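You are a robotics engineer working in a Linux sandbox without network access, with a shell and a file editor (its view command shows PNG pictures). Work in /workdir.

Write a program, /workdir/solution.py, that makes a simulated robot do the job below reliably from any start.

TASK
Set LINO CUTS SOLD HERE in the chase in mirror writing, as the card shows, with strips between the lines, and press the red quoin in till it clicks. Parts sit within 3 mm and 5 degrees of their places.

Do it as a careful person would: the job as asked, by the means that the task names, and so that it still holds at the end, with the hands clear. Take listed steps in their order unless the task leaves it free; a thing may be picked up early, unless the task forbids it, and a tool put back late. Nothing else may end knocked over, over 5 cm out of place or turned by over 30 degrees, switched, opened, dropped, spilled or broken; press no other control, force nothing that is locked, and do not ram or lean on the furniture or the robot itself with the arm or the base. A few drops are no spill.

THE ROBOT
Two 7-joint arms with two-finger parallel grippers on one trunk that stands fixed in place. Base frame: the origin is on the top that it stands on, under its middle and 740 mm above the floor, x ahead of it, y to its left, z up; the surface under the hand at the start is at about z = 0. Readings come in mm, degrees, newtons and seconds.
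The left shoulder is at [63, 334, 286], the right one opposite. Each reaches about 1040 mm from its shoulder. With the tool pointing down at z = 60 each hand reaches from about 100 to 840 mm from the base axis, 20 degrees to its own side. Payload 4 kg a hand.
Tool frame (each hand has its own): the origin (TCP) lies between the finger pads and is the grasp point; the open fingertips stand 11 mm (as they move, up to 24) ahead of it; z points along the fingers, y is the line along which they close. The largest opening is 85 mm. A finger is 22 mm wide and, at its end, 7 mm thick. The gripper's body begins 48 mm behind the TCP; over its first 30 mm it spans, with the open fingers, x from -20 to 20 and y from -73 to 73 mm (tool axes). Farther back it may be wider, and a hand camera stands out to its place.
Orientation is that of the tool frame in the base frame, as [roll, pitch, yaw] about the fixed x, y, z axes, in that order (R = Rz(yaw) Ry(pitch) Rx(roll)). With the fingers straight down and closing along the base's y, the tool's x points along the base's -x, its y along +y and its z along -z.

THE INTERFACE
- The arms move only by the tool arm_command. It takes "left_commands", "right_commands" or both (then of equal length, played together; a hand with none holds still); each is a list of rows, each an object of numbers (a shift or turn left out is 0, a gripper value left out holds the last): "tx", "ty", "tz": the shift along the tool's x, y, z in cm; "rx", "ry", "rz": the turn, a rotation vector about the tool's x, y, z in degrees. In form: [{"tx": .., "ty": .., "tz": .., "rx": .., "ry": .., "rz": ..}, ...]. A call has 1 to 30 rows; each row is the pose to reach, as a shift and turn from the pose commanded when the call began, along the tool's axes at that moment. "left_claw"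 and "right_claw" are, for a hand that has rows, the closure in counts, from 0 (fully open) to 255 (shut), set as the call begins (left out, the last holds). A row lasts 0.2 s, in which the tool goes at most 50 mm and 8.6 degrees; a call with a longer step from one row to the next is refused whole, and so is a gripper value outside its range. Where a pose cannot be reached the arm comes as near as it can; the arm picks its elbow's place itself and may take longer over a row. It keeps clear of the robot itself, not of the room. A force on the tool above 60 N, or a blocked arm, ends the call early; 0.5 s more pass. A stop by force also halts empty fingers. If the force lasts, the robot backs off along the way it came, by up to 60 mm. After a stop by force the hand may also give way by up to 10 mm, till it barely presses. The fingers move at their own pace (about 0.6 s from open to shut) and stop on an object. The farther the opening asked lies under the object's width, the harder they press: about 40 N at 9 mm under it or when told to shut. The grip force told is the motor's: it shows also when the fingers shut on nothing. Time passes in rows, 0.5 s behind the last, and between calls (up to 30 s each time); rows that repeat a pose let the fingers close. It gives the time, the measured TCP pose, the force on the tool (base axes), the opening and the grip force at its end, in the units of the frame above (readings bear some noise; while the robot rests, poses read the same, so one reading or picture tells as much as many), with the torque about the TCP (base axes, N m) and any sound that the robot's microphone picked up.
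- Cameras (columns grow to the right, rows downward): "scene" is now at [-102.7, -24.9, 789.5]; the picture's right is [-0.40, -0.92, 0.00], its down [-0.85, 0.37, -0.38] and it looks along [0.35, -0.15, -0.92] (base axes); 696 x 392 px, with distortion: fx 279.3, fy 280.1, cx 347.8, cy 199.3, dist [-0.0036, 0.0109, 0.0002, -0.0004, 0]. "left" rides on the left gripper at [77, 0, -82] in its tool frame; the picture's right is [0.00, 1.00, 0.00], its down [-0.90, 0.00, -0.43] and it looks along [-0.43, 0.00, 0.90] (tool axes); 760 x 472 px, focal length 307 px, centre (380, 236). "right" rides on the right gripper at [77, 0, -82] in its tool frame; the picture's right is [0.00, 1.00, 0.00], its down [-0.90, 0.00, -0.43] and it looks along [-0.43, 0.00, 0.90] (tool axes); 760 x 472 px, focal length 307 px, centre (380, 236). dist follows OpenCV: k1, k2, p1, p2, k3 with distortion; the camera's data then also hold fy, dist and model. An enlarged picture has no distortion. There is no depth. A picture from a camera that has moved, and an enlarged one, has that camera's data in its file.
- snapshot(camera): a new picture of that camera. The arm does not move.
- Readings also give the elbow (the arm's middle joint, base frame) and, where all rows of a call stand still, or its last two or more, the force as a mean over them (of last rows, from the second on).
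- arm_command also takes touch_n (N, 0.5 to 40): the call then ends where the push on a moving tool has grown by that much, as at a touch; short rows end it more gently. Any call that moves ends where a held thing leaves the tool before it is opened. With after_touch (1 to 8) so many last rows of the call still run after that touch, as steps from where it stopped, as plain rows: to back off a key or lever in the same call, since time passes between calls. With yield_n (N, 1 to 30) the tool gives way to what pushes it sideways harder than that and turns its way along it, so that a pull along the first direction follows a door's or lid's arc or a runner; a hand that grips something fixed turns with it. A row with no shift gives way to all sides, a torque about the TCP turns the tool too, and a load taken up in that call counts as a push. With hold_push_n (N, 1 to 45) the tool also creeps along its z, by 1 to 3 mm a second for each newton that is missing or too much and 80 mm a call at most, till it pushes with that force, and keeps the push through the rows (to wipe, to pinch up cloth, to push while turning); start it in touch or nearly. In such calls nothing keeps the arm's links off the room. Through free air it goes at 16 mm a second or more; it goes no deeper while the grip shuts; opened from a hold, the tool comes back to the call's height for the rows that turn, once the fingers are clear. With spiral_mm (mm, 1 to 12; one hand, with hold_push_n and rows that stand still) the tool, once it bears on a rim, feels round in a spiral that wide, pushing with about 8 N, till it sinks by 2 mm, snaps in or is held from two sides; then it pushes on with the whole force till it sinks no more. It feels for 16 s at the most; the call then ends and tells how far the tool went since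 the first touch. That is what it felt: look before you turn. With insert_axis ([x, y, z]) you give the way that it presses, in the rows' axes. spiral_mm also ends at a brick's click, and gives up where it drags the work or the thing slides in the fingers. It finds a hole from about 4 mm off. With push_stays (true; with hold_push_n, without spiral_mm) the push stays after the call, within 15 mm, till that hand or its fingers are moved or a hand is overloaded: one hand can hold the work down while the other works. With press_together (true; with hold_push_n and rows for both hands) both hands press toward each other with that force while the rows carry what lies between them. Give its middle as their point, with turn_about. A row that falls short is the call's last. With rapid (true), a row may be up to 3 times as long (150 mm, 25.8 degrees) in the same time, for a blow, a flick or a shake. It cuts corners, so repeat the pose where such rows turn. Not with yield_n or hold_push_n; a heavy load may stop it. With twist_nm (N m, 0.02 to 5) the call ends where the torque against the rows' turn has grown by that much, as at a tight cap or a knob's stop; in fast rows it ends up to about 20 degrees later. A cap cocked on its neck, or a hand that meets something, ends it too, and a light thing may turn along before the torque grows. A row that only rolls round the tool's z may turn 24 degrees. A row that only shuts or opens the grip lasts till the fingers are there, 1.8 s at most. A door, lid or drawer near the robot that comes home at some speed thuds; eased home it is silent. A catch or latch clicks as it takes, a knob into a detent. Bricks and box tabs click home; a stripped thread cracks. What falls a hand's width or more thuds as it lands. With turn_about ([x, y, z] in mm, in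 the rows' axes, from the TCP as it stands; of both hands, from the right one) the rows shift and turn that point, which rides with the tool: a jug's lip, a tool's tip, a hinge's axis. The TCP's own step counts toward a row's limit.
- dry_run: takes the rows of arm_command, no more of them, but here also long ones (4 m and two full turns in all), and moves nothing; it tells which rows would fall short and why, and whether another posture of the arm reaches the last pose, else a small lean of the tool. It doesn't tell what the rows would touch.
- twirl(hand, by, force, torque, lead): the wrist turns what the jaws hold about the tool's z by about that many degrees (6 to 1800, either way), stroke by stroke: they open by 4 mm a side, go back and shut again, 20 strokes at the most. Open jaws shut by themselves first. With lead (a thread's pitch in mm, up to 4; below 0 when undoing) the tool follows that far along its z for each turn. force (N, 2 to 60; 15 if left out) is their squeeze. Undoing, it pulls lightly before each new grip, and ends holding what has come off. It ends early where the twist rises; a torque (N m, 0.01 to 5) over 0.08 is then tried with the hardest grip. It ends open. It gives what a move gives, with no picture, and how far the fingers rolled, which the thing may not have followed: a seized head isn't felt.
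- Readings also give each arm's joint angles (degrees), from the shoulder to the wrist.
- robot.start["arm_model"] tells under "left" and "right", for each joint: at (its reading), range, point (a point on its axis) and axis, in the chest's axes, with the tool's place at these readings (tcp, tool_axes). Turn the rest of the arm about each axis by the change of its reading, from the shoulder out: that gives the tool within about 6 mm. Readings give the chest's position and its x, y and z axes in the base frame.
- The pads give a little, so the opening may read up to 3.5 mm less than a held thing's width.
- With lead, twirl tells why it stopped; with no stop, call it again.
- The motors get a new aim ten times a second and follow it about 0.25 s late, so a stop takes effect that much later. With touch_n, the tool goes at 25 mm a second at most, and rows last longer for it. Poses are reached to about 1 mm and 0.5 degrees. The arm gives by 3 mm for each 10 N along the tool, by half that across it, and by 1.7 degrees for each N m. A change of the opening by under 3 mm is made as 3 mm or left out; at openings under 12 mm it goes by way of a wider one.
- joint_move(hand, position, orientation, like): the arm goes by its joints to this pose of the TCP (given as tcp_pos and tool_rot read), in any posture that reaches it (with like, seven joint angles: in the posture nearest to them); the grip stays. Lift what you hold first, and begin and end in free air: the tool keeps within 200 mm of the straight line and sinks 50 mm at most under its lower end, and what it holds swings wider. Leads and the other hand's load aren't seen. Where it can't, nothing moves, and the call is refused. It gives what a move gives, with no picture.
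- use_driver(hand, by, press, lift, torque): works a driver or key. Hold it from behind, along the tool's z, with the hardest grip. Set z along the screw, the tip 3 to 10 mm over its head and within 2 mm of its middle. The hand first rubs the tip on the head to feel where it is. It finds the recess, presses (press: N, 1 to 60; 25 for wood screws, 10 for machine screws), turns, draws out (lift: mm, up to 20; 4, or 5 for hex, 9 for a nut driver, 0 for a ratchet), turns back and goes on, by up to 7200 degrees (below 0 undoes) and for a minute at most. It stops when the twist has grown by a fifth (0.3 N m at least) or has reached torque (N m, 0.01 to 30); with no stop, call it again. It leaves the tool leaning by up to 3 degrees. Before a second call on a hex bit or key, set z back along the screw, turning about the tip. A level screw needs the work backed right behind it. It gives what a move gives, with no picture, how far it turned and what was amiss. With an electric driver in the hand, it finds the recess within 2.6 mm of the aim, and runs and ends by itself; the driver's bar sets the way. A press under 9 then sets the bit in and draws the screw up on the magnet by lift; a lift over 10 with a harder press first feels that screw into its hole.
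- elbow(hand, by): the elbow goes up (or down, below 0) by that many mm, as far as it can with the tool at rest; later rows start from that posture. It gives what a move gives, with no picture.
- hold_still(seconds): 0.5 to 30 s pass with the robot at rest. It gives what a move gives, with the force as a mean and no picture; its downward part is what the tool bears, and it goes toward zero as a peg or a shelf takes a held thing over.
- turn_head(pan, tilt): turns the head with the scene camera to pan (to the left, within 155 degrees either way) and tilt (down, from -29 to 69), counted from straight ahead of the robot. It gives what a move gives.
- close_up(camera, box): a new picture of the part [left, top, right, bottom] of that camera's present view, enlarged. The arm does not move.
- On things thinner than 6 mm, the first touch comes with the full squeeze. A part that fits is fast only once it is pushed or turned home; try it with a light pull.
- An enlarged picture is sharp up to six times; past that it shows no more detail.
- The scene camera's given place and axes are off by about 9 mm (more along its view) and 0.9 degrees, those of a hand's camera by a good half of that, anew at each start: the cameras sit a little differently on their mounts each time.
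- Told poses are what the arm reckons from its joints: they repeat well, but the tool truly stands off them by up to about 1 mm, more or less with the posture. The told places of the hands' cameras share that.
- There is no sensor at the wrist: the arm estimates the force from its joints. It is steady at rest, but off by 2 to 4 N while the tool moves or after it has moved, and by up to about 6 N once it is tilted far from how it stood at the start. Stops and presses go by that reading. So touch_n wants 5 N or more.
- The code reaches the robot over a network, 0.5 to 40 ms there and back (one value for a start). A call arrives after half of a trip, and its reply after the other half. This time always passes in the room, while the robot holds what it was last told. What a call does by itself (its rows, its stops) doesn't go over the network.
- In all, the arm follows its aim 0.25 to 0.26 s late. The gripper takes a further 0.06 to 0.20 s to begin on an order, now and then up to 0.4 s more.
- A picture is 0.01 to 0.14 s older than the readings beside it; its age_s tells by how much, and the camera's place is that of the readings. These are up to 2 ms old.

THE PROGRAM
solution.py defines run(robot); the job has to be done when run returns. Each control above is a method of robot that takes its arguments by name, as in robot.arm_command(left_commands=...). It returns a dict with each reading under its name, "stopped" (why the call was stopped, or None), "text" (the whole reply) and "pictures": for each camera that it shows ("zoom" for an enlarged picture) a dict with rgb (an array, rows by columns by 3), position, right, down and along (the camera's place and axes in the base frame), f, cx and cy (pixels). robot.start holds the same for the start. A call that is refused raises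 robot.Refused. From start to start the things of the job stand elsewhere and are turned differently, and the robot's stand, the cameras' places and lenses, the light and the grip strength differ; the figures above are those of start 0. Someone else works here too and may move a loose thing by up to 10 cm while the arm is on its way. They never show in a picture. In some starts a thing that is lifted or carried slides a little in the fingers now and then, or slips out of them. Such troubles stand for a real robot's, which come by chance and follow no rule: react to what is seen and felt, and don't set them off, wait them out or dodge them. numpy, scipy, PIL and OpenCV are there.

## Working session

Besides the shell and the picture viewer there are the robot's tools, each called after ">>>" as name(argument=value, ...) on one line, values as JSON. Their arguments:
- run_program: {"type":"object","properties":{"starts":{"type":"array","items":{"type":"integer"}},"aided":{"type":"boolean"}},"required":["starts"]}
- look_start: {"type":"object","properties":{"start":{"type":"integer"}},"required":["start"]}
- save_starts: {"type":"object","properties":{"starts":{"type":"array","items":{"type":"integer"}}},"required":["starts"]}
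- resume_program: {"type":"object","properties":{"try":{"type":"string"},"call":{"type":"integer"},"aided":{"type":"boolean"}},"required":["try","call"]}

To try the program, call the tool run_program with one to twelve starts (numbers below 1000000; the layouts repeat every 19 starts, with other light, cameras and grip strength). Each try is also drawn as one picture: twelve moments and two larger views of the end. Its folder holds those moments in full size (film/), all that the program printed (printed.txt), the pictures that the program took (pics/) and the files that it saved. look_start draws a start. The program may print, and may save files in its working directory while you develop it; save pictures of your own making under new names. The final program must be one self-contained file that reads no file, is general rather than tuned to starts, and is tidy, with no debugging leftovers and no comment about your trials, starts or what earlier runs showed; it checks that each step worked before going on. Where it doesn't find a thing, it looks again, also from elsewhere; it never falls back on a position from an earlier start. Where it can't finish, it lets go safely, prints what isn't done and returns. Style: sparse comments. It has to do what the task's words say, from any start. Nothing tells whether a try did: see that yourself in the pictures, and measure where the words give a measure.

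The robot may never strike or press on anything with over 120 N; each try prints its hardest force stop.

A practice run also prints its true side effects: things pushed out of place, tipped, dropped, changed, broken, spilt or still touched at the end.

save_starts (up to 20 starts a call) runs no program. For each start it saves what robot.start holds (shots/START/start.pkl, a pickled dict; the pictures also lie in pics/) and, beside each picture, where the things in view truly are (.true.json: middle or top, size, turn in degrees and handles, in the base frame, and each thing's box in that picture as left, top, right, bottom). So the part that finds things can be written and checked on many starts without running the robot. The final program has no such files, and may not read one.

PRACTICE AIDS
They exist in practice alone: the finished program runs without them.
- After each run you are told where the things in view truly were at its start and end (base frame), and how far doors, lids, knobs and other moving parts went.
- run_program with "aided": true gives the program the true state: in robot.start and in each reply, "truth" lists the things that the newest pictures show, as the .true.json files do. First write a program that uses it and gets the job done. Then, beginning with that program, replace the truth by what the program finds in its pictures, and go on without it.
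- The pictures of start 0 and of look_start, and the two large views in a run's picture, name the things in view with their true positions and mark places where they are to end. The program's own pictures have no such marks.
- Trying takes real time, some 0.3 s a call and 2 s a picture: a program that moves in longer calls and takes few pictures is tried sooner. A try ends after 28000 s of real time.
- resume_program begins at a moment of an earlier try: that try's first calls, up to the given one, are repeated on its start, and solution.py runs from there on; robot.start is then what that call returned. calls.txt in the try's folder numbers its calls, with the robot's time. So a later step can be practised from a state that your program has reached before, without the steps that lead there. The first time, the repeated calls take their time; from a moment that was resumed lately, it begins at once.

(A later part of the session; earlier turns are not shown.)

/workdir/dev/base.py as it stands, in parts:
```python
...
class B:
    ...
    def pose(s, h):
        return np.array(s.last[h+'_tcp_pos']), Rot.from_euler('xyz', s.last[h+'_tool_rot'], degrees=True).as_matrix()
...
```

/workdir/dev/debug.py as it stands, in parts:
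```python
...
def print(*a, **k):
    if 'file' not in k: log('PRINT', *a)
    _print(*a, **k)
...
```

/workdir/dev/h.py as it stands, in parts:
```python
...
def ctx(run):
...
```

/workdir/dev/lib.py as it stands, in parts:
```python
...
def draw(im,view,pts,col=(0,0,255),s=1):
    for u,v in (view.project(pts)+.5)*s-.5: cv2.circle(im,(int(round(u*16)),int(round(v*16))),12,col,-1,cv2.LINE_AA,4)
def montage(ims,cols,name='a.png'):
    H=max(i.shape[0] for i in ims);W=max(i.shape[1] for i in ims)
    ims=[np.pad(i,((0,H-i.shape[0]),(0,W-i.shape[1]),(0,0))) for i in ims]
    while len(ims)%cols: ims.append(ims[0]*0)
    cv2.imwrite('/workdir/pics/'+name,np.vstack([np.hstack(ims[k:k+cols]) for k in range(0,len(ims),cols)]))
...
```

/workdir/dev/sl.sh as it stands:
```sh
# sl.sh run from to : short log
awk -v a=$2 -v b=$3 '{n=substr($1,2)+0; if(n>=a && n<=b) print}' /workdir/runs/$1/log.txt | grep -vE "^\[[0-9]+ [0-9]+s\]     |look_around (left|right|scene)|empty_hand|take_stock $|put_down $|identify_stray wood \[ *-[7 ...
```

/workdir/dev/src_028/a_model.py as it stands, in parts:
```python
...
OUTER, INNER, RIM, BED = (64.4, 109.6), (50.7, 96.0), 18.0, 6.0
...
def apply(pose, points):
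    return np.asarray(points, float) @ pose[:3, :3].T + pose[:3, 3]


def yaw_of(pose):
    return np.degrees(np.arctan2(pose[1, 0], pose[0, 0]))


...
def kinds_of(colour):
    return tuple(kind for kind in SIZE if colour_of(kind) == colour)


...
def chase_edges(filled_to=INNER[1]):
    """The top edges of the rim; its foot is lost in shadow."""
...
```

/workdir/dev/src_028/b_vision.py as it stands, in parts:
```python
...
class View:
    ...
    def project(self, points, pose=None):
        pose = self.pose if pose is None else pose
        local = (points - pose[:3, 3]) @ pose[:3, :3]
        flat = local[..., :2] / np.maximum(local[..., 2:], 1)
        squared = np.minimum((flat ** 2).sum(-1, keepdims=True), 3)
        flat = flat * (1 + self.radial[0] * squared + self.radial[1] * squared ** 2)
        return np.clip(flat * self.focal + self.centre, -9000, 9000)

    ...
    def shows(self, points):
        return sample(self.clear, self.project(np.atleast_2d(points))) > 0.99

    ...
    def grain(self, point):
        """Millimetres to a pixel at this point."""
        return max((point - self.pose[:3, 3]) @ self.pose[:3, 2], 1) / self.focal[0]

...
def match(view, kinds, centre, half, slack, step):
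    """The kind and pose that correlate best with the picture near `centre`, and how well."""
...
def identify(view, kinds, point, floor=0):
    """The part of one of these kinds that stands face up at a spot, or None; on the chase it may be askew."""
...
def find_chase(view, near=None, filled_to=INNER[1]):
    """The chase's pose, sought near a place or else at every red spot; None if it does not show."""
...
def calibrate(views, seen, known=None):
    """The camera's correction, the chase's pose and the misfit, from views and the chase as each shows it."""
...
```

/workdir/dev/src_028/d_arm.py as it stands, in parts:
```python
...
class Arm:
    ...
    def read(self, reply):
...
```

>>> run_program(starts=[96,100,101,102,103,104,105,106,107,108,109,110])

```text
start 96: the program ran to its end; ended at 1163 s after 675 calls; force stops 0; side effects: none; picture: runs/028_start96/film.png
truly, at the start (base frame, mm): type chase middle [323.0, 96.0, 9.0], turned 91.0 degrees; letter l block middle [227.0, 324.0, 12.0], turned 35.0 degrees; letter i block middle [433.0, -51.0, 12.0], turned -5.0 degrees; letter n block middle [425.0, 336.0, 12.0], turned 13.0 degrees; letter o block middle [212.0, -244.0, 12.0], turned 71.0 degrees; spacing strip middle [347.0, 273.0, 6.0], turned -112.0 degrees; letter c block middle [65.0, 203.0, 12.0], turned 103.0 degrees; letter u block middle [425.0, 419.0, 12.0], turned 140.0 degrees; letter t block middle [160.0, 127.0, 12.0], turned -85.0 degrees; letter s block middle [148.0, 226.0, 12.0], turned 73.0 degrees; spacing strip middle [355.0, 432.0, 6.0], turned -75.0 degrees; letter s block middle [197.0, -3.0, 12.0], turned -165.0 degrees; letter o block middle [145.0, -20.0, 12.0], turned -158.0 degrees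; letter l block middle [458.0, -120.0, 12.0], turned -24.0 degrees; letter d block middle [435.0, -210.0, 12.0], turned -37.0 degrees; spacing strip middle [335.0, -63.0, 6.0], turned -100.0 degrees
truly, at the end (base frame, mm): type chase middle [323.0, 96.0, 9.0], turned 91.0 degrees; letter l block middle [351.0, 84.0, 18.0], turned 91.0 degrees; letter i block middle [258.0, 113.0, 18.0], turned -89.0 degrees; letter n block middle [258.0, 89.0, 18.0], turned 91.0 degrees; letter o block middle [259.0, 58.0, 18.0], turned 91.0 degrees; spacing strip middle [373.0, 97.0, 12.0], turned -89.0 degrees; letter c block middle [304.0, 133.0, 18.0], turned 91.0 degrees; letter u block middle [304.0, 107.0, 18.0], turned 91.0 degrees; letter t block middle [305.0, 80.0, 18.0], turned 91.0 degrees; letter s block middle [350.0, 135.0, 18.0], turned 91.0 degrees; spacing strip middle [327.0, 96.0, 12.0], turned -89.0 degrees; letter s block middle [305.0, 56.0, 18.0], turned 91.0 degrees; letter o block middle [350.0, 110.0, 18.0], turned -89.0 degrees; letter l block middle [258.0, 133.0, 18.0], turned 91.0 degrees; letter d block middle [351.0, 59.0, 18.0], turned 91.0 degrees; spacing strip middle [281.0, 95.0, 12.0], turned -89.0 degrees
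Trying again: the left hand finds no free way.
Done: the lines are set and the quoin has clicked in.
calls 675, 1091 s

start 100: the program ran to its end; ended at 1544 s after 829 calls; force stops 0; side effects: none; picture: runs/028_start100/film.png
truly, at the start (base frame, mm): type chase middle [326.0, -312.0, 9.0], turned -94.0 degrees; letter l block middle [245.0, -458.0, 12.0], turned 52.0 degrees; letter n block middle [257.0, -3.0, 12.0], turned 76.0 degrees; letter o block middle [448.0, -457.0, 12.0], turned -44.0 degrees; spacing strip middle [411.0, -139.0, 6.0], turned 52.0 degrees; letter c block middle [115.0, -32.0, 12.0], turned -60.0 degrees; letter u block middle [251.0, -176.0, 12.0], turned 84.0 degrees; letter s block middle [241.0, 69.0, 12.0], turned -89.0 degrees; spacing strip middle [399.0, 43.0, 6.0], turned 132.0 degrees; letter s block middle [347.0, -40.0, 12.0], turned 68.0 degrees; letter o block middle [439.0, -513.0, 12.0], turned 58.0 degrees; letter l block middle [466.0, -587.0, 12.0], turned 79.0 degrees; spacing strip middle [379.0, -451.0, 6.0], turned -85.0 degrees; letter h block middle [315.0, -427.0, 12.0], turned 3.0 degrees; letter e block middle [356.0, -680.0, 12.0], turned 130.0 degrees; letter r block middle [458.0, -48.0, 12.0], turned -166.0 degrees
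truly, at the end (base frame, mm): type chase middle [326.0, -313.0, 9.0], turned -94.0 degrees; letter l block middle [299.0, -299.0, 18.0], turned -94.0 degrees; letter i block middle [389.0, -335.0, 18.0], turned -94.0 degrees; letter n block middle [391.0, -311.0, 18.0], turned -94.0 degrees; letter o block middle [298.0, -325.0, 18.0], turned 86.0 degrees; spacing strip middle [322.0, -313.0, 12.0], turned -94.0 degrees; letter c block middle [342.0, -352.0, 18.0], turned -94.0 degrees; letter u block middle [344.0, -325.0, 18.0], turned -94.0 degrees; letter t block middle [346.0, -298.0, 18.0], turned -94.0 degrees; letter s block middle [296.0, -350.0, 18.0], turned 86.0 degrees; spacing strip middle [368.0, -315.0, 12.0], turned -94.0 degrees; letter s block middle [347.0, -275.0, 18.0], turned -94.0 degrees; letter o block middle [393.0, -281.0, 18.0], turned -94.0 degrees; letter l block middle [388.0, -355.0, 18.0], turned -94.0 degrees; letter d block middle [301.0, -275.0, 18.0], turned -94.0 degrees; spacing strip middle [276.0, -310.0, 12.0], turned 86.0 degrees
Trying again: the S slipped out of the fingers.
Trying again: the L slipped out of the fingers.
Trying again: the L slipped out of the fingers.
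Trying again: the quoin slipped out of the fingers.
Done: the lines are set and the quoin has clicked in.
calls 829, 1382 s

start 101: the program ran to its end; ended at 1201 s after 647 calls; force stops 0; side effects: none; picture: runs/028_start101/film.png
truly, at the start (base frame, mm): type chase middle [326.0, 126.0, 9.0], turned -80.0 degrees; letter l block middle [199.0, -295.0, 12.0], turned 135.0 degrees; letter i block middle [146.0, -92.0, 12.0], turned -107.0 degrees; letter n block middle [381.0, 481.0, 12.0], turned 161.0 degrees; letter o block middle [297.0, -207.0, 12.0], turned 112.0 degrees; spacing strip middle [392.0, 270.0, 6.0], turned -150.0 degrees; letter c block middle [277.0, 374.0, 12.0], turned -151.0 degrees; letter u block middle [424.0, 365.0, 12.0], turned 12.0 degrees; letter t block middle [134.0, -15.0, 12.0], turned -172.0 degrees; letter s block middle [496.0, 450.0, 12.0], turned 18.0 degrees; spacing strip middle [373.0, 379.0, 6.0], turned -81.0 degrees; letter s block middle [197.0, 299.0, 12.0], turned -95.0 degrees; letter o block middle [372.0, -298.0, 12.0], turned 4.0 degrees; letter l block middle [429.0, -142.0, 12.0], turned -169.0 degrees; letter d block middle [269.0, -136.0, 12.0], turned -37.0 degrees; spacing strip middle [284.0, -44.0, 6.0], turned -17.0 degrees
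truly, at the end (base frame, mm): type chase middle [327.0, 126.0, 9.0], turned -80.0 degrees; letter l block middle [297.0, 132.0, 18.0], turned -80.0 degrees; letter i block middle [393.0, 118.0, 18.0], turned -80.0 degrees; letter n block middle [389.0, 142.0, 18.0], turned -80.0 degrees; letter o block middle [384.0, 172.0, 18.0], turned -80.0 degrees; spacing strip middle [322.0, 125.0, 12.0], turned 100.0 degrees; letter c block middle [351.0, 91.0, 18.0], turned -80.0 degrees; letter u block middle [347.0, 117.0, 18.0], turned -80.0 degrees; letter t block middle [342.0, 144.0, 18.0], turned -80.0 degrees; letter s block middle [338.0, 167.0, 18.0], turned -80.0 degrees; spacing strip middle [277.0, 117.0, 12.0], turned 100.0 degrees; letter s block middle [306.0, 82.0, 18.0], turned -80.0 degrees; letter o block middle [302.0, 107.0, 18.0], turned -80.0 degrees; letter l block middle [396.0, 99.0, 18.0], turned -80.0 degrees; letter d block middle [293.0, 157.0, 18.0], turned -80.0 degrees; spacing strip middle [367.0, 132.0, 12.0], turned 100.0 degrees
Trying again: the L slipped out of the fingers.
Trying again: the quoin slipped out of the fingers.
Done: the lines are set and the quoin has clicked in.
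calls 647, 1086 s

start 102: the program ran to its end; ended at 1157 s after 637 calls; force stops 0; side effects: none; picture: runs/028_start102/film.png
truly, at the start (base frame, mm): type chase middle [253.0, 98.0, 9.0], turned -78.0 degrees; letter l block middle [238.0, -163.0, 12.0], turned -136.0 degrees; letter i block middle [424.0, -273.0, 12.0], turned 108.0 degrees; letter n block middle [324.0, 426.0, 12.0], turned 88.0 degrees; letter o block middle [180.0, -72.0, 12.0], turned -166.0 degrees; spacing strip middle [433.0, 179.0, 6.0], turned -99.0 degrees; letter c block middle [459.0, 272.0, 12.0], turned -162.0 degrees; letter u block middle [169.0, 296.0, 12.0], turned -116.0 degrees; letter t block middle [380.0, -166.0, 12.0], turned 132.0 degrees; letter s block middle [285.0, 247.0, 12.0], turned -130.0 degrees; spacing strip middle [382.0, 413.0, 6.0], turned -71.0 degrees; letter s block middle [225.0, 342.0, 12.0], turned -12.0 degrees; letter o block middle [53.0, -167.0, 12.0], turned 123.0 degrees; letter l block middle [351.0, 260.0, 12.0], turned -104.0 degrees; letter d block middle [116.0, -101.0, 12.0], turned -128.0 degrees; spacing strip middle [428.0, 0.0, 6.0], turned -92.0 degrees
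truly, at the end (base frame, mm): type chase middle [253.0, 98.0, 9.0], turned -78.0 degrees; letter l block middle [223.0, 104.0, 18.0], turned -78.0 degrees; letter i block middle [320.0, 94.0, 18.0], turned -78.0 degrees; letter n block middle [315.0, 117.0, 18.0], turned -78.0 degrees; letter o block middle [308.0, 147.0, 18.0], turned 102.0 degrees; spacing strip middle [293.0, 107.0, 12.0], turned 102.0 degrees; letter c block middle [279.0, 65.0, 18.0], turned -78.0 degrees; letter u block middle [273.0, 91.0, 18.0], turned -78.0 degrees; letter t block middle [268.0, 117.0, 18.0], turned -78.0 degrees; letter s block middle [263.0, 141.0, 18.0], turned -78.0 degrees; spacing strip middle [203.0, 87.0, 12.0], turned 102.0 degrees; letter s block middle [234.0, 54.0, 18.0], turned -78.0 degrees; letter o block middle [229.0, 79.0, 18.0], turned -78.0 degrees; letter l block middle [324.0, 74.0, 18.0], turned -78.0 degrees; letter d block middle [218.0, 128.0, 18.0], turned -78.0 degrees; spacing strip middle [248.0, 98.0, 12.0], turned -78.0 degrees
Trying again: the strip does not sit well in the fingers.
Trying again: the D slipped out of the fingers.
Done: the lines are set and the quoin has clicked in.
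calls 637, 1072 s

start 103: the program ran to its end; ended at 1343 s after 725 calls; force stops 0; side effects: none; picture: runs/028_start103/film.png
truly, at the start (base frame, mm): type chase middle [300.0, -138.0, 9.0], turned -88.0 degrees; letter i block middle [545.0, -381.0, 12.0], turned 59.0 degrees; letter n block middle [159.0, 141.0, 12.0], turned 72.0 degrees; letter o block middle [499.0, -328.0, 12.0], turned -75.0 degrees; spacing strip middle [414.0, 2.0, 6.0], turned -94.0 degrees; letter c block middle [140.0, 41.0, 12.0], turned 157.0 degrees; letter u block middle [357.0, -13.0, 12.0], turned 77.0 degrees; letter s block middle [334.0, 277.0, 12.0], turned -144.0 degrees; spacing strip middle [409.0, 138.0, 6.0], turned -80.0 degrees; letter s block middle [200.0, -254.0, 12.0], turned 92.0 degrees; letter o block middle [75.0, -232.0, 12.0], turned 12.0 degrees; letter l block middle [443.0, -297.0, 12.0], turned 92.0 degrees; letter d block middle [368.0, -371.0, 12.0], turned 24.0 degrees; spacing strip middle [261.0, -358.0, 6.0], turned -76.0 degrees; letter h block middle [313.0, -252.0, 12.0], turned 137.0 degrees; letter e block middle [256.0, -472.0, 12.0], turned -85.0 degrees
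truly, at the end (base frame, mm): type chase middle [300.0, -138.0, 9.0], turned -88.0 degrees; letter l block middle [272.0, -127.0, 18.0], turned -88.0 degrees; letter i block middle [365.0, -154.0, 18.0], turned 92.0 degrees; letter n block middle [364.0, -130.0, 18.0], turned 92.0 degrees; letter o block middle [364.0, -100.0, 18.0], turned 92.0 degrees; spacing strip middle [342.0, -137.0, 12.0], turned 92.0 degrees; letter c block middle [320.0, -175.0, 18.0], turned -88.0 degrees; letter u block middle [319.0, -149.0, 18.0], turned -88.0 degrees; letter t block middle [318.0, -122.0, 18.0], turned -88.0 degrees; letter s block middle [274.0, -178.0, 18.0], turned -88.0 degrees; spacing strip middle [296.0, -138.0, 12.0], turned 92.0 degrees; letter s block middle [318.0, -99.0, 18.0], turned 92.0 degrees; letter o block middle [273.0, -153.0, 18.0], turned -88.0 degrees; letter l block middle [366.0, -174.0, 18.0], turned -88.0 degrees; letter d block middle [272.0, -102.0, 18.0], turned -88.0 degrees; spacing strip middle [250.0, -140.0, 12.0], turned -88.0 degrees
Done: the lines are set and the quoin has clicked in.
calls 725, 1222 s

start 104: the program ran to its end; ended at 695 s after 409 calls; force stops 0; side effects: none; picture: runs/028_start104/film.png
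truly, at the start (base frame, mm): type chase middle [496.0, 28.0, 9.0], turned 10.0 degrees; letter l block middle [569.0, -187.0, 12.0], turned 107.0 degrees; letter i block middle [715.0, 83.0, 12.0], turned -42.0 degrees; letter n block middle [326.0, -133.0, 12.0], turned -122.0 degrees; letter o block middle [917.0, 71.0, 12.0], turned -129.0 degrees; spacing strip middle [340.0, 65.0, 6.0], turned -7.0 degrees; letter c block middle [279.0, 228.0, 12.0], turned -105.0 degrees; letter u block middle [290.0, 133.0, 12.0], turned 136.0 degrees; letter t block middle [808.0, -107.0, 12.0], turned -39.0 degrees; letter s block middle [123.0, 48.0, 12.0], turned -132.0 degrees; spacing strip middle [162.0, 93.0, 6.0], turned 1.0 degrees; letter s block middle [298.0, -39.0, 12.0], turned 113.0 degrees; letter o block middle [660.0, 60.0, 12.0], turned -180.0 degrees; letter l block middle [640.0, -161.0, 12.0], turned 149.0 degrees; letter d block middle [728.0, -88.0, 12.0], turned 61.0 degrees; spacing strip middle [681.0, -11.0, 6.0], turned 34.0 degrees
truly, at the end (base frame, mm): type chase middle [496.0, 29.0, 9.0], turned 10.0 degrees; letter l block middle [523.0, 98.0, 18.0], turned 10.0 degrees; letter i block middle [503.0, 95.0, 18.0], turned -170.0 degrees; letter n block middle [479.0, 91.0, 18.0], turned -170.0 degrees; letter o block middle [917.0, 71.0, 12.0], turned -129.0 degrees; spacing strip middle [489.0, 69.0, 12.0], turned -170.0 degrees; letter c block middle [530.0, 53.0, 18.0], turned 10.0 degrees; letter u block middle [504.0, 49.0, 18.0], turned 10.0 degrees; letter t block middle [478.0, 44.0, 18.0], turned 10.0 degrees; letter s block middle [540.0, 8.0, 18.0], turned -170.0 degrees; spacing strip middle [497.0, 24.0, 12.0], turned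 10.0 degrees; letter s block middle [455.0, 40.0, 18.0], turned -170.0 degrees; letter o block middle [450.0, 86.0, 18.0], turned -170.0 degrees; letter l block middle [640.0, -161.0, 12.0], turned 149.0 degrees; letter d block middle [728.0, -88.0, 12.0], turned 61.0 degrees; spacing strip middle [681.0, -11.0, 6.0], turned 34.0 degrees
Not done: no hand can get at the O. Not in place: O, L, D, strip, H, E, R, E, quoin.
calls 409, 665 s

start 105: the program ran to its end; ended at 1253 s after 652 calls; force stops 0; side effects: none; picture: runs/028_start105/film.png
truly, at the start (base frame, mm): type chase middle [325.0, 84.0, 9.0], turned -95.0 degrees; letter l block middle [395.0, -47.0, 12.0], turned 71.0 degrees; letter i block middle [417.0, -222.0, 12.0], turned 170.0 degrees; letter n block middle [594.0, 377.0, 12.0], turned -164.0 degrees; letter o block middle [88.0, -153.0, 12.0], turned -172.0 degrees; spacing strip middle [325.0, 223.0, 6.0], turned -44.0 degrees; letter c block middle [293.0, 440.0, 12.0], turned -94.0 degrees; letter u block middle [289.0, 345.0, 12.0], turned 116.0 degrees; letter t block middle [145.0, -213.0, 12.0], turned 97.0 degrees; letter s block middle [202.0, 366.0, 12.0], turned -1.0 degrees; spacing strip middle [421.0, 362.0, 6.0], turned -107.0 degrees; letter s block middle [374.0, 547.0, 12.0], turned 75.0 degrees; letter o block middle [296.0, -52.0, 12.0], turned 35.0 degrees; letter l block middle [101.0, 140.0, 12.0], turned 120.0 degrees; letter d block middle [365.0, -296.0, 12.0], turned 21.0 degrees; spacing strip middle [342.0, -107.0, 6.0], turned -178.0 degrees
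truly, at the end (base frame, mm): type chase middle [325.0, 84.0, 9.0], turned -95.0 degrees; letter l block middle [386.0, 41.0, 18.0], turned -95.0 degrees; letter i block middle [388.0, 61.0, 18.0], turned -95.0 degrees; letter n block middle [390.0, 85.0, 18.0], turned 85.0 degrees; letter o block middle [296.0, 72.0, 18.0], turned -95.0 degrees; spacing strip middle [320.0, 85.0, 12.0], turned 85.0 degrees; letter c block middle [340.0, 45.0, 18.0], turned -95.0 degrees; letter u block middle [342.0, 71.0, 18.0], turned -95.0 degrees; letter t block middle [344.0, 98.0, 18.0], turned -95.0 degrees; letter s block middle [294.0, 47.0, 18.0], turned 85.0 degrees; spacing strip middle [274.0, 88.0, 12.0], turned 85.0 degrees; letter s block middle [347.0, 122.0, 18.0], turned 85.0 degrees; letter o block middle [392.0, 115.0, 18.0], turned -95.0 degrees; letter l block middle [298.0, 98.0, 18.0], turned -95.0 degrees; letter d block middle [300.0, 123.0, 18.0], turned -95.0 degrees; spacing strip middle [366.0, 80.0, 12.0], turned 85.0 degrees
Done: the lines are set and the quoin has clicked in.
calls 652, 1117 s

start 106: the program ran to its end; ended at 1024 s after 562 calls; force stops 0; side effects: none; picture: runs/028_start106/film.png
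truly, at the start (base frame, mm): type chase middle [316.0, -100.0, 9.0], turned -90.0 degrees; letter l block middle [155.0, 5.0, 12.0], turned -91.0 degrees; letter i block middle [305.0, -450.0, 12.0], turned 156.0 degrees; letter n block middle [445.0, 11.0, 12.0], turned 97.0 degrees; letter o block middle [353.0, -299.0, 12.0], turned 44.0 degrees; spacing strip middle [359.0, 52.0, 6.0], turned -55.0 degrees; letter c block middle [262.0, 93.0, 12.0], turned -98.0 degrees; letter u block middle [383.0, 146.0, 12.0], turned 178.0 degrees; letter t block middle [162.0, -271.0, 12.0], turned -123.0 degrees; letter s block middle [463.0, 165.0, 12.0], turned -89.0 degrees; spacing strip middle [276.0, 210.0, 6.0], turned -178.0 degrees; letter s block middle [139.0, 259.0, 12.0], turned -93.0 degrees; letter o block middle [212.0, -472.0, 12.0], turned -69.0 degrees; letter l block middle [434.0, -201.0, 12.0], turned -39.0 degrees; letter d block middle [201.0, -219.0, 12.0], turned -84.0 degrees; spacing strip middle [289.0, -250.0, 6.0], turned -92.0 degrees
truly, at the end (base frame, mm): type chase middle [316.0, -100.0, 9.0], turned -90.0 degrees; letter l block middle [381.0, -139.0, 18.0], turned -90.0 degrees; letter i block middle [381.0, -119.0, 18.0], turned -90.0 degrees; letter n block middle [381.0, -95.0, 18.0], turned -90.0 degrees; letter o block middle [381.0, -65.0, 18.0], turned -90.0 degrees; spacing strip middle [358.0, -101.0, 12.0], turned 90.0 degrees; letter c block middle [335.0, -138.0, 18.0], turned -90.0 degrees; letter u block middle [335.0, -112.0, 18.0], turned -90.0 degrees; letter t block middle [335.0, -85.0, 18.0], turned -90.0 degrees; letter s block middle [335.0, -62.0, 18.0], turned 90.0 degrees; spacing strip middle [266.0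, -101.0, 12.0], turned 90.0 degrees; letter s block middle [289.0, -140.0, 18.0], turned 90.0 degrees; letter o block middle [289.0, -115.0, 18.0], turned 90.0 degrees; letter l block middle [289.0, -89.0, 18.0], turned -90.0 degrees; letter d block middle [289.0, -63.0, 18.0], turned -90.0 degrees; spacing strip middle [312.0, -101.0, 12.0], turned -90.0 degrees
Done: the lines are set and the quoin has clicked in.
calls 562, 960 s

start 107: the program ran to its end; ended at 1143 s after 667 calls; force stops 0; side effects: none; picture: runs/028_start107/film.png
truly, at the start (base frame, mm): type chase middle [501.0, 19.0, 9.0], turned 0.0 degrees; letter l block middle [891.0, 101.0, 12.0], turned 2.0 degrees; letter i block middle [668.0, 120.0, 12.0], turned 86.0 degrees; letter n block middle [432.0, -225.0, 12.0], turned 87.0 degrees; letter o block middle [871.0, -107.0, 12.0], turned -73.0 degrees; spacing strip middle [349.0, 42.0, 6.0], turned -173.0 degrees; letter c block middle [182.0, -88.0, 12.0], turned -91.0 degrees; letter u block middle [245.0, 56.0, 12.0], turned 94.0 degrees; letter t block middle [730.0, -84.0, 12.0], turned 14.0 degrees; letter s block middle [455.0, -146.0, 12.0], turned -13.0 degrees; spacing strip middle [215.0, -25.0, 6.0], turned -33.0 degrees; letter s block middle [190.0, 56.0, 12.0], turned 135.0 degrees; letter o block middle [614.0, -127.0, 12.0], turned -174.0 degrees; letter l block middle [292.0, -16.0, 12.0], turned 164.0 degrees; letter d block middle [600.0, -43.0, 12.0], turned -100.0 degrees; spacing strip middle [664.0, 50.0, 6.0], turned 12.0 degrees
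truly, at the end (base frame, mm): type chase middle [501.0, 19.0, 9.0], turned 0.0 degrees; letter l block middle [489.0, -9.0, 18.0], turned 0.0 degrees; letter i block middle [519.0, 83.0, 18.0], turned 0.0 degrees; letter n block middle [495.0, 83.0, 18.0], turned 0.0 degrees; letter o block middle [515.0, -9.0, 18.0], turned -180.0 degrees; spacing strip middle [501.0, 60.0, 12.0], turned -180.0 degrees; letter c block middle [539.0, 37.0, 18.0], turned 0.0 degrees; letter u block middle [512.0, 37.0, 18.0], turned 0.0 degrees; letter t block middle [486.0, 37.0, 18.0], turned 0.0 degrees; letter s block middle [462.0, 37.0, 18.0], turned -180.0 degrees; spacing strip middle [501.0, 14.0, 12.0], turned -180.0 degrees; letter s block middle [540.0, -9.0, 18.0], turned -180.0 degrees; letter o block middle [465.0, 83.0, 18.0], turned -180.0 degrees; letter l block middle [539.0, 83.0, 18.0], turned 0.0 degrees; letter d block middle [464.0, -9.0, 18.0], turned 0.0 degrees; spacing strip middle [501.0, -32.0, 12.0], turned 0.0 degrees
Trying again: neither hand's camera gets a steady view of the chase.
Trying again: neither hand's camera gets a steady view of the chase.
Trying again: neither hand's camera gets a steady view of the chase.
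Done: the lines are set and the quoin has clicked in.
calls 667, 1068 s

start 108: the program ran to its end; ended at 1055 s after 684 calls; force stops 0; side effects: none; picture: runs/028_start108/film.png
truly, at the start (base frame, mm): type chase middle [444.0, -205.0, 9.0], turned -42.0 degrees; letter l block middle [217.0, -173.0, 12.0], turned -28.0 degrees; letter i block middle [600.0, -241.0, 12.0], turned 96.0 degrees; letter n block middle [205.0, -44.0, 12.0], turned -153.0 degrees; letter o block middle [401.0, -525.0, 12.0], turned -80.0 degrees; spacing strip middle [291.0, -46.0, 6.0], turned -41.0 degrees; letter c block middle [198.0, -355.0, 12.0], turned 169.0 degrees; letter u block middle [293.0, 38.0, 12.0], turned -3.0 degrees; letter t block middle [466.0, -333.0, 12.0], turned -63.0 degrees; letter s block middle [362.0, -107.0, 12.0], turned 15.0 degrees; spacing strip middle [261.0, 109.0, 6.0], turned -169.0 degrees; letter s block middle [276.0, -353.0, 12.0], turned -32.0 degrees; letter o block middle [684.0, -566.0, 12.0], turned -132.0 degrees; letter l block middle [595.0, -592.0, 12.0], turned -78.0 degrees; letter d block middle [513.0, -517.0, 12.0], turned 50.0 degrees; spacing strip middle [583.0, -300.0, 6.0], turned -43.0 degrees
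truly, at the end (base frame, mm): type chase middle [472.0, -193.0, 9.0], turned -42.0 degrees; letter l block middle [444.0, -206.0, 18.0], turned -42.0 degrees; letter i block middle [528.0, -157.0, 18.0], turned -42.0 degrees; letter n block middle [510.0, -141.0, 18.0], turned 138.0 degrees; letter o block middle [487.0, -121.0, 18.0], turned 138.0 degrees; spacing strip middle [438.0, -231.0, 12.0], turned 138.0 degrees; letter c block middle [512.0, -204.0, 18.0], turned -42.0 degrees; letter u block middle [492.0, -186.0, 18.0], turned -42.0 degrees; letter t block middle [472.0, -169.0, 18.0], turned -42.0 degrees; letter s block middle [455.0, -153.0, 18.0], turned 138.0 degrees; spacing strip middle [469.0, -196.0, 12.0], turned 138.0 degrees; letter s block middle [483.0, -240.0, 18.0], turned -42.0 degrees; letter o block middle [464.0, -223.0, 18.0], turned 138.0 degrees; letter l block middle [543.0, -170.0, 18.0], turned -42.0 degrees; letter d block middle [426.0, -189.0, 18.0], turned -42.0 degrees; spacing strip middle [499.0, -162.0, 12.0], turned 138.0 degrees
Trying again: the chase was moved while it was measured.
Trying again: the E slipped out of the fingers.
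Done: the lines are set and the quoin has clicked in.
calls 684, 981 s

start 109: the program ran to its end; ended at 1338 s after 727 calls; force stops 0; side effects: none; picture: runs/028_start109/film.png
truly, at the start (base frame, mm): type chase middle [266.0, 150.0, 9.0], turned -90.0 degrees; letter l block middle [180.0, -117.0, 12.0], turned 114.0 degrees; letter i block middle [235.0, -120.0, 12.0], turned 131.0 degrees; letter n block middle [317.0, 390.0, 12.0], turned 147.0 degrees; letter o block middle [256.0, -242.0, 12.0], turned 110.0 degrees; spacing strip middle [324.0, 280.0, 6.0], turned -124.0 degrees; letter c block middle [200.0, -8.0, 12.0], turned 73.0 degrees; letter u block middle [281.0, 551.0, 12.0], turned 129.0 degrees; letter t block middle [398.0, -146.0, 12.0], turned 96.0 degrees; letter s block middle [419.0, 318.0, 12.0], turned 125.0 degrees; spacing strip middle [322.0, 467.0, 6.0], turned 145.0 degrees; letter s block middle [239.0, 262.0, 12.0], turned 155.0 degrees; letter o block middle [228.0, 40.0, 12.0], turned -82.0 degrees; letter l block middle [114.0, -24.0, 12.0], turned -99.0 degrees; letter d block middle [154.0, -181.0, 12.0], turned 83.0 degrees; spacing strip middle [278.0, -36.0, 6.0], turned -98.0 degrees
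truly, at the end (base frame, mm): type chase middle [266.0, 150.0, 9.0], turned -90.0 degrees; letter l block middle [331.0, 111.0, 18.0], turned -90.0 degrees; letter i block middle [331.0, 131.0, 18.0], turned 90.0 degrees; letter n block middle [331.0, 155.0, 18.0], turned 90.0 degrees; letter o block middle [239.0, 136.0, 18.0], turned -90.0 degrees; spacing strip middle [308.0, 150.0, 12.0], turned -90.0 degrees; letter c block middle [285.0, 112.0, 18.0], turned -90.0 degrees; letter u block middle [285.0, 138.0, 18.0], turned -90.0 degrees; letter t block middle [285.0, 165.0, 18.0], turned -90.0 degrees; letter s block middle [239.0, 111.0, 18.0], turned -90.0 degrees; spacing strip middle [216.0, 150.0, 12.0], turned -90.0 degrees; letter s block middle [285.0, 189.0, 18.0], turned -90.0 degrees; letter o block middle [331.0, 186.0, 18.0], turned -90.0 degrees; letter l block middle [239.0, 162.0, 18.0], turned -90.0 degrees; letter d block middle [239.0, 187.0, 18.0], turned -90.0 degrees; spacing strip middle [262.0, 150.0, 12.0], turned 90.0 degrees
Done: the lines are set and the quoin has clicked in.
calls 727, 1195 s

start 110: the program ran to its end; ended at 1216 s after 669 calls; force stops 0; side effects: none; picture: runs/028_start110/film.png
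truly, at the start (base frame, mm): type chase middle [340.0, -153.0, 9.0], turned -90.0 degrees; letter i block middle [226.0, -257.0, 12.0], turned -148.0 degrees; letter n block middle [266.0, 2.0, 12.0], turned 138.0 degrees; letter o block middle [248.0, -376.0, 12.0], turned -44.0 degrees; spacing strip middle [361.0, 31.0, 6.0], turned -102.0 degrees; letter c block middle [119.0, -127.0, 12.0], turned 79.0 degrees; letter u block middle [223.0, 61.0, 12.0], turned -102.0 degrees; letter t block middle [444.0, -273.0, 12.0], turned -120.0 degrees; letter s block middle [174.0, 134.0, 12.0], turned 152.0 degrees; spacing strip middle [382.0, 175.0, 6.0], turned 60.0 degrees; letter s block middle [205.0, 257.0, 12.0], turned -124.0 degrees; letter o block middle [331.0, -567.0, 12.0], turned 122.0 degrees; letter l block middle [457.0, -52.0, 12.0], turned -48.0 degrees; letter d block middle [345.0, -263.0, 12.0], turned 19.0 degrees; spacing strip middle [393.0, -289.0, 6.0], turned -93.0 degrees; letter h block middle [442.0, 36.0, 12.0], turned 80.0 degrees
truly, at the end (base frame, mm): type chase middle [340.0, -153.0, 9.0], turned -90.0 degrees; letter l block middle [312.0, -142.0, 18.0], turned -90.0 degrees; letter i block middle [405.0, -172.0, 18.0], turned 90.0 degrees; letter n block middle [404.0, -148.0, 18.0], turned -90.0 degrees; letter o block middle [312.0, -168.0, 18.0], turned 90.0 degrees; spacing strip middle [381.0, -154.0, 12.0], turned 90.0 degrees; letter c block middle [359.0, -191.0, 18.0], turned -90.0 degrees; letter u block middle [358.0, -165.0, 18.0], turned -90.0 degrees; letter t block middle [358.0, -138.0, 18.0], turned -90.0 degrees; letter s block middle [358.0, -114.0, 18.0], turned -90.0 degrees; spacing strip middle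 [335.0, -154.0, 12.0], turned -90.0 degrees; letter s block middle [313.0, -193.0, 18.0], turned 90.0 degrees; letter o block middle [404.0, -118.0, 18.0], turned -90.0 degrees; letter l block middle [405.0, -192.0, 18.0], turned -90.0 degrees; letter d block middle [312.0, -117.0, 18.0], turned -90.0 degrees; spacing strip middle [289.0, -154.0, 12.0], turned 90.0 degrees
Done: the lines are set and the quoin has clicked in.
calls 669, 1140 s
```

```bash
cd /workdir; cp -r dev/src dev/src_028; grep -E "get_bearings ->|calibrate_hand ->" runs/028_start104/log.txt runs/027_start9/log.txt runs/028_start107/log.txt | cut -c1-330; bash dev/sl.sh 028_start104 385 410 200; echo; bash dev/sl.sh 027_start9 0 900 200 | grep -E "approach right O|fetch O"; echo; bash dev/sl.sh 028_start107 0 130 200 | head -40
```

```text
runs/028_start104/log.txt:[34 79s] calibrate_hand -> [-5.25 -3.7  -1.41 -0.68  0.4  -0.3 ] [499.   12.4  -0.   10.1] True
runs/028_start104/log.txt:[41 93s] get_bearings -> scene [-1.3  -7.84 -2.59  0.03 -0.06  0.78] boards {'sheet': array([557., 194.,   0.,   1.]), 'card': array([840., 192.,   0.,   0.])} wall [  0. 450.   0.   0.]
runs/027_start9/log.txt:[34 76s] calibrate_hand -> [ 2.89  1.17  6.87 -0.01 -0.4   0.17] [498.7  12.3   0.    9.5] True
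runs/027_start9/log.txt:[41 101s] get_bearings -> scene [-4.48 -5.84  2.6  -0.33 -0.44  0.04] boards {'sheet': array([558. , 194. ,   0. ,   0.5]), 'card': array([843., 193.,   0.,   0.])} wall [  0. 460.   0.   0.]
runs/028_start107/log.txt:[36 78s] calibrate_hand -> [0. 0. 0. 0. 0. 0.] [494.2   7.3  -0.    0.3] False
runs/028_start107/log.txt:[61 126s] calibrate_hand -> [0. 0. 0. 0. 0. 0.] [494.1   6.9  -0.    0.3] False
runs/028_start107/log.txt:[87 194s] calibrate_hand -> [0. 0. 0. 0. 0. 0.] [494.3   6.8  -0.    0.2] False
runs/028_start107/log.txt:[114 246s] calibrate_hand -> [ 3.32  1.15 -9.21  0.51  0.11  0.61] [500.5   1.9  -0.   -0.4] True
runs/028_start107/log.txt:[121 261s] get_bearings -> scene [ 1.89  5.31 -6.68 -0.31  1.01  0.68] boards {'sheet': array([469., 190.,   0.,  -2.]), 'card': array([841., 189.,   0.,  -1.])} wall [  4.  458.4   0.   -0.5]
386 put_down -> [400. -50. 0. 0.] slant 0
386 approach right S [400. -50. 0. 0.] tool [398. -50. 37. 180. 0. 0.] open 54
388 approach -> True [399.8 -49.2 0. 0.4] slant 0.0
391 place S
392 HELD first S [ 0.41 -0.4 0. 0. 0. 0.06] [0.87]
396 HELD later S [ 0.07 -0.22 0.17 -0.09 0.25 0.05] [0.86, 0.86, 0.7, 0.18, 0.13, 0.12, 0.07, 0.07]
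401 SET S [-0.52 -0.25 0.2 ] 0.9 
401 survey O [1260.35 -152.04 15. ] slant 90
404 survey -> O [1260.35 -152.04 15. ] slant 90 z [ 0.67 -0.74 0. ]
404 fetch O
405 fetch O
406 fetch O
407 fetch O
408 fetch O
409 PRINT Not done: no hand can get at the O. Not in place: O, L, D, strip, H, E, R, E, quoin.

145 approach right O [659.5 59.8 0. -0. ] tool [660. 60. 37. -0. -0. 0.] open 54
515 fetch O
523 approach right O [917.6 70.8 0. 50. ] tool [ 906. 57. 26. -130. 38. -32.] open 54
563 approach right O [375. 50. 0. -60.] tool [375. 50. 37. 120. 0. 0.] open 54

0 get_bearings 
21 calibrate_hand right
36 calibrate_hand -> [0. 0. 0. 0. 0. 0.] [494.2 7.3 -0. 0.3] False
36 PRINT Trying again: neither hand's camera gets a steady view of the chase.
36 get_bearings 
46 calibrate_hand right
61 calibrate_hand -> [0. 0. 0. 0. 0. 0.] [494.1 6.9 -0. 0.3] False
61 PRINT Trying again: neither hand's camera gets a steady view of the chase.
61 get_bearings 
72 calibrate_hand right
87 calibrate_hand -> [0. 0. 0. 0. 0. 0.] [494.3 6.8 -0. 0.2] False
87 PRINT Trying again: neither hand's camera gets a steady view of the chase.
87 get_bearings 
98 calibrate_hand right
114 calibrate_hand -> [ 3.32 1.15 -9.21 0.51 0.11 0.61] [500.5 1.9 -0. -0.4] True
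121 find_card 
121 get_bearings -> scene [ 1.89 5.31 -6.68 -0.31 1.01 0.68] boards {'sheet': array([469., 190., 0., -2.]), 'card': array([841., 189., 0., -1.])} wall [ 4. 458.4 0. -0.5]
121 search ['L', 'I', 'N', 'O', 'strip', 'C', 'U', 'T', 'S', 'D', 'H', 'E', 'R', 'quoin']
130 identify_stray quoin [492.5 -81.5 12. ]
130 look_around -> 20 unclear [[492.0, -82.0]]
130 approach right L [292.9 -13.2 0. 163.3] tool [294. -14. 37. 163. -0. 0.] open 54
```

```bash
cd /workdir; bash dev/sl.sh 028_start104 41 75 250; cat > dev/t55.py <<'EOF'
exec(open('/workdir/dev/h.py').read())
C=ctx('028_start104'); ks=[k for k in C['M'] if 41<k<56]; print([(k,C['M'][k].split('/')[-1]) for k in ks])
ims=[]
for k in ks:
    v,_=C['view'](k)
    if 'scene' in C['M'][k] or v.shows(np.array([917,71,12.]))[0] or v.shows(np.array([1260,-152,12.]))[0]:
        im=np.clip(v.rgb,0,255).astype(np.uint8)[:,:,::-1].copy()
        for p in ((917,71,12.),(1260,-152,12)): cv2.circle(im,tuple(v.project(np.array([p]))[0].astype(int)),25 if 'scene' in C['M'][k] else 50,(0,0,255),1)
        ims.append(im); print(k,v.grain(np.array([917,71,12.])))
montage(ims[:4],2)
EOF
python3 dev/t55.py
```

```text
41 find_card 
41 get_bearings -> scene [-1.3 -7.84 -2.59 0.03 -0.06 0.78] boards {'sheet': array([557., 194., 0., 1.]), 'card': array([840., 192., 0., 0.])} wall [ 0. 450. 0. 0.]
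41 search ['L', 'I', 'N', 'O', 'strip', 'C', 'U', 'T', 'S', 'D', 'H', 'E', 'R', 'quoin']
49 identify_stray quoin [522.5 -68. 12. ]
49 look_around -> 18 unclear [[522.0, -68.0]]
56 look_around -> 20 unclear []
58 look_around -> 20 unclear []
61 identify_stray wood [369.5 76. 12. ]
61 identify_stray wood [312.5 82. 12. ]
61 look_around -> 20 unclear [[370.0, 76.0], [312.0, 82.0]]
66 look_around -> 20 unclear []
69 look_around -> 20 unclear []
73 identify_stray wood [702.5 25. 12. ]
73 look_around -> 20 unclear [[702.0, 25.0]]
[(42, '051_scene.png'), (43, '052_zoom.png'), (44, '053_zoom.png'), (45, '054_zoom.png'), (46, '055_zoom.png'), (47, '056_zoom.png'), (48, '057_zoom.png'), (49, '058_zoom.png'), (50, '059_scene.png'), (54, '064_right.png'), (55, '065_zoom.png')]
42 4.657731331633124
45 0.7773216781831165
49 0.776236971209773
50 4.657731331633124
54 1.4187472336142264
55 0.7485008046727472
```

View /workdir/pics/a.png

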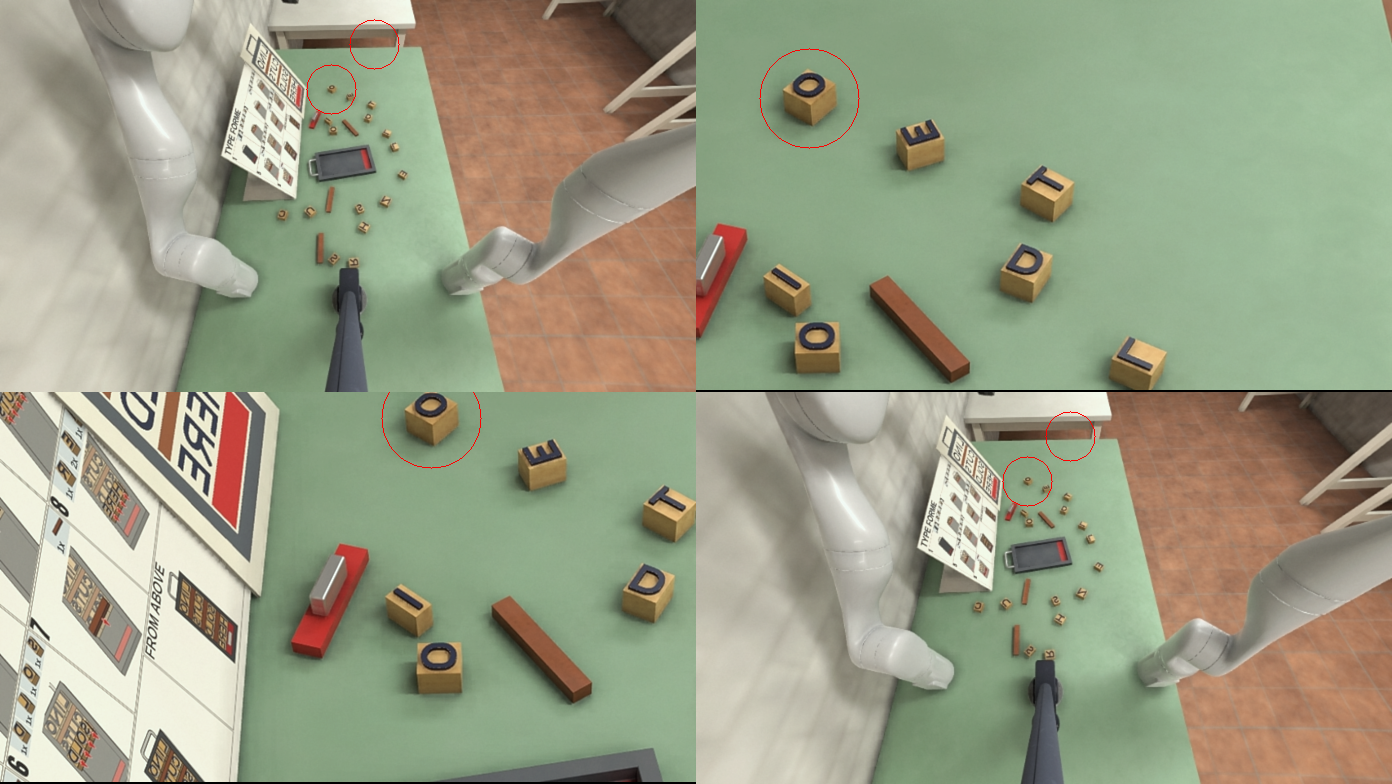

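```bash
cd /workdir; grep -E "look_around ->" runs/028_start104/log.txt | awk '{print $1}' | tr '\n' ' '; echo; grep -E "look_around ->" runs/028_start104/log.txt | sed -n '1,2p;$p' | cut -c1-520; grep -E "identify_stray ->|search" runs/028_start104/log.txt | cut -c1-150; grep -E "look_around ->" runs/028_start104/log.txt | grep -oE "^\[[0-9]+|[A-Z]\(9[0-9]{2},[67][0-9],[-0-9]+\)" | tr '\n' ' '
cat > dev/t56.py <<'EOF'
exec(open('/workdir/dev/h.py').read())
C=ctx('028_start104')
for k in [k for k in C['M'] if 41<k<140]:
    v,_=C['view'](k); p=np.array([917,71,12.])
    if v.shows(p)[0] and v.grain(p)<1.2:
        sc={kind:round(float(match(v,(kind,),np.r_[p[:2],21.5],21,13.5,1.5)[2]),2) for kind in 'OCDU'}
        part=identify(v,kinds_of('wood'),p); print(k,round(v.grain(p),2),sc,part and (part.kind,part.pose[:2,3],yaw_of(part.pose)))
EOF
python3 dev/t56.py
```

```text
[49 [56 [58 [61 [66 [69 [73 [77 [80 [90 [98 [115 [120 [131 
[49 107s] look_around -> 18 E(440,-205,-39) L(573,-187,106) L(643,-161,149) N(327,-132,58) T(812,-108,-38) D(732,-88,61) H(231,-51,146) S(300,-38,114) R(112,-14,-177) S(125,49,49) O(663,60,1) I(717,83,138) U(291,134,136) C(280,229,-105) strip(683,-10,34) strip(341,66,173) strip(163,94,0) quoin(732,140,163) unclear [[522.0, -68.0]]
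[56 118s] look_around -> 20 E(437,-206,-39) L(571,-187,106) L(641,-161,149) N(327,-132,58) T(812,-108,-38) D(732,-88,61) H(231,-51,146) S(300,-38,114) R(112,-14,-177) S(125,49,49) O(663,60,1) I(717,83,138) U(291,134,136) C(280,229,-105) strip(682,-10,34) strip(341,66,173) strip(163,94,0) quoin(732,140,163) E(866,-12,-159) C(920,76,142) unclear []
[131 221s] look_around -> 21 E(438,-207,-39) L(571,-188,107) L(641,-161,149) N(327,-132,58) T(809,-108,-39) D(729,-89,61) H(230,-51,146) S(298,-41,114) R(111,-15,-177) S(124,48,49) O(661,59,0) I(715,82,138) U(291,133,135) C(279,228,-105) strip(681,-11,34) strip(341,64,173) strip(163,93,1) quoin(731,140,163) E(864,-15,-159) C(920,76,142) O(1254,-145,42,z15,s90) unclear [[1236.0, -41.0]]
[41 93s] search ['L', 'I', 'N', 'O', 'strip', 'C', 'U', 'T', 'S', 'D', 'H', 'E', 'R', 'quoin']
[131 221s] identify_stray -> O [1253.7 -144.6   15.    42. ] slant 90.0
[49 [56 C(920,76,142) [58 C(920,76,142) [61 C(920,76,142) [66 C(920,76,142) [69 C(920,76,142) [73 C(920,76,142) [77 C(920,76,142) [80 C(920,76,142) [90 C(920,76,142) [98 C(920,76,142) [115 C(920,76,142) [120 C(920,76,142) [131 C(920,76,142) 45 0.78 {'O': 0.84, 'C': 0.69, 'D': 0.78, 'U': 0.65} ('O', array([921.48,  71.06]), np.float64(51.620587894252964))
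49 0.78 {'O': 0.79, 'C': 0.68, 'D': 0.76, 'U': 0.63} ('O', array([921.54,  71.  ]), np.float64(51.4573457497175))
55 0.75 {'O': 0.52, 'C': 0.54, 'D': 0.53, 'U': 0.5} None
56 0.7 {'O': 0.53, 'C': 0.54, 'D': 0.55, 'U': 0.51} None
66 0.81 {'O': 0.84, 'C': 0.72, 'D': 0.77, 'U': 0.66} ('O', array([918.52,  71.69]), np.float64(51.26978967871649))
77 0.8 {'O': 0.76, 'C': 0.64, 'D': 0.72, 'U': 0.59} ('O', array([919.6 ,  70.62]), np.float64(51.32530894020668))
80 0.8 {'O': 0.86, 'C': 0.71, 'D': 0.76, 'U': 0.63} ('O', array([918.46,  71.06]), np.float64(51.33188341477158))Traceback (most recent call last):
  File "/workdir/dev/t56.py", line 4, in <module>
    v,_=C['view'](k); p=np.array([917,71,12.])
        ~~~~~~~~~^^^
  File "<string>", line 19, in view
KeyError: 'left'
```

```bash
cd /workdir; cat > dev/t57.py <<'EOF'
exec(open('/workdir/dev/h.py').read())
C=ctx('028_start107'); C['fix']['right'][:]=0; ims=[]
for a,b in ((21,36),(46,61),(72,87),(98,114)):
    ks=[k for k in C['M'] if a<k<=b and 'right' in C['M'][k]]
    vs=[C['view'](k)[0] for k in ks]; seen=[find_chase(v,C['chase']) for v in vs]
    print(ks,[s is not None and np.r_[s[:2,3],yaw_of(s)].round(1).tolist() for s in seen])
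    ok=[i for i,s in enumerate(seen) if s is not None]
    if len(ok)>=3:
        vv=[vs[i] for i in ok]; fix,ch,mis=calibrate(vv,[seen[i] for i in ok]); print(fix,ch[:2,3],yaw_of(ch),mis)
    if a==21:
        for v,s in zip(vs,seen):
            im=np.clip(v.rgb,0,255).astype(np.uint8)[:,:,::-1].copy(); e=chase_edges()
            if s is not None: draw(im,v,apply(s,np.c_[e[:,:2],np.full(len(e),RIM)]))
            ims.append(im)
            print(match(v,('chase',),np.r_[C['chase'][:2,3],12],150,126,6.0)[2])
montage(ims,2)
EOF
python3 dev/t57.py
```

```text
[24, 27, 30, 33, 36] [False, False, [494.9, 6.9, 0.3], False, False]
0.8566893
0.82863677
0.9030793
0.7552426
0.8660579
[49, 52, 55, 59, 61] [[507.0, 8.9, 0.2], False, [493.9, 7.0, 0.3], False, False]
[75, 78, 81, 84, 87] [[507.4, 9.3, 0.2], False, [494.2, 6.6, 0.2], [494.0, 5.3, 0.4], False]
[ 2.31  1.61 -9.36  0.62  0.25  0.85] [500.49   1.94] -0.6301908325720305 0.19419283148811994
[101, 104, 107, 111, 114] [[507.4, 9.0, 0.2], False, [494.2, 6.4, 0.3], [493.5, 5.2, 0.4], False]
[ 3.24  1.43 -9.27  0.59  0.07  1.  ] [500.4    1.84] -0.8083534665498723 0.24209996165127862
```

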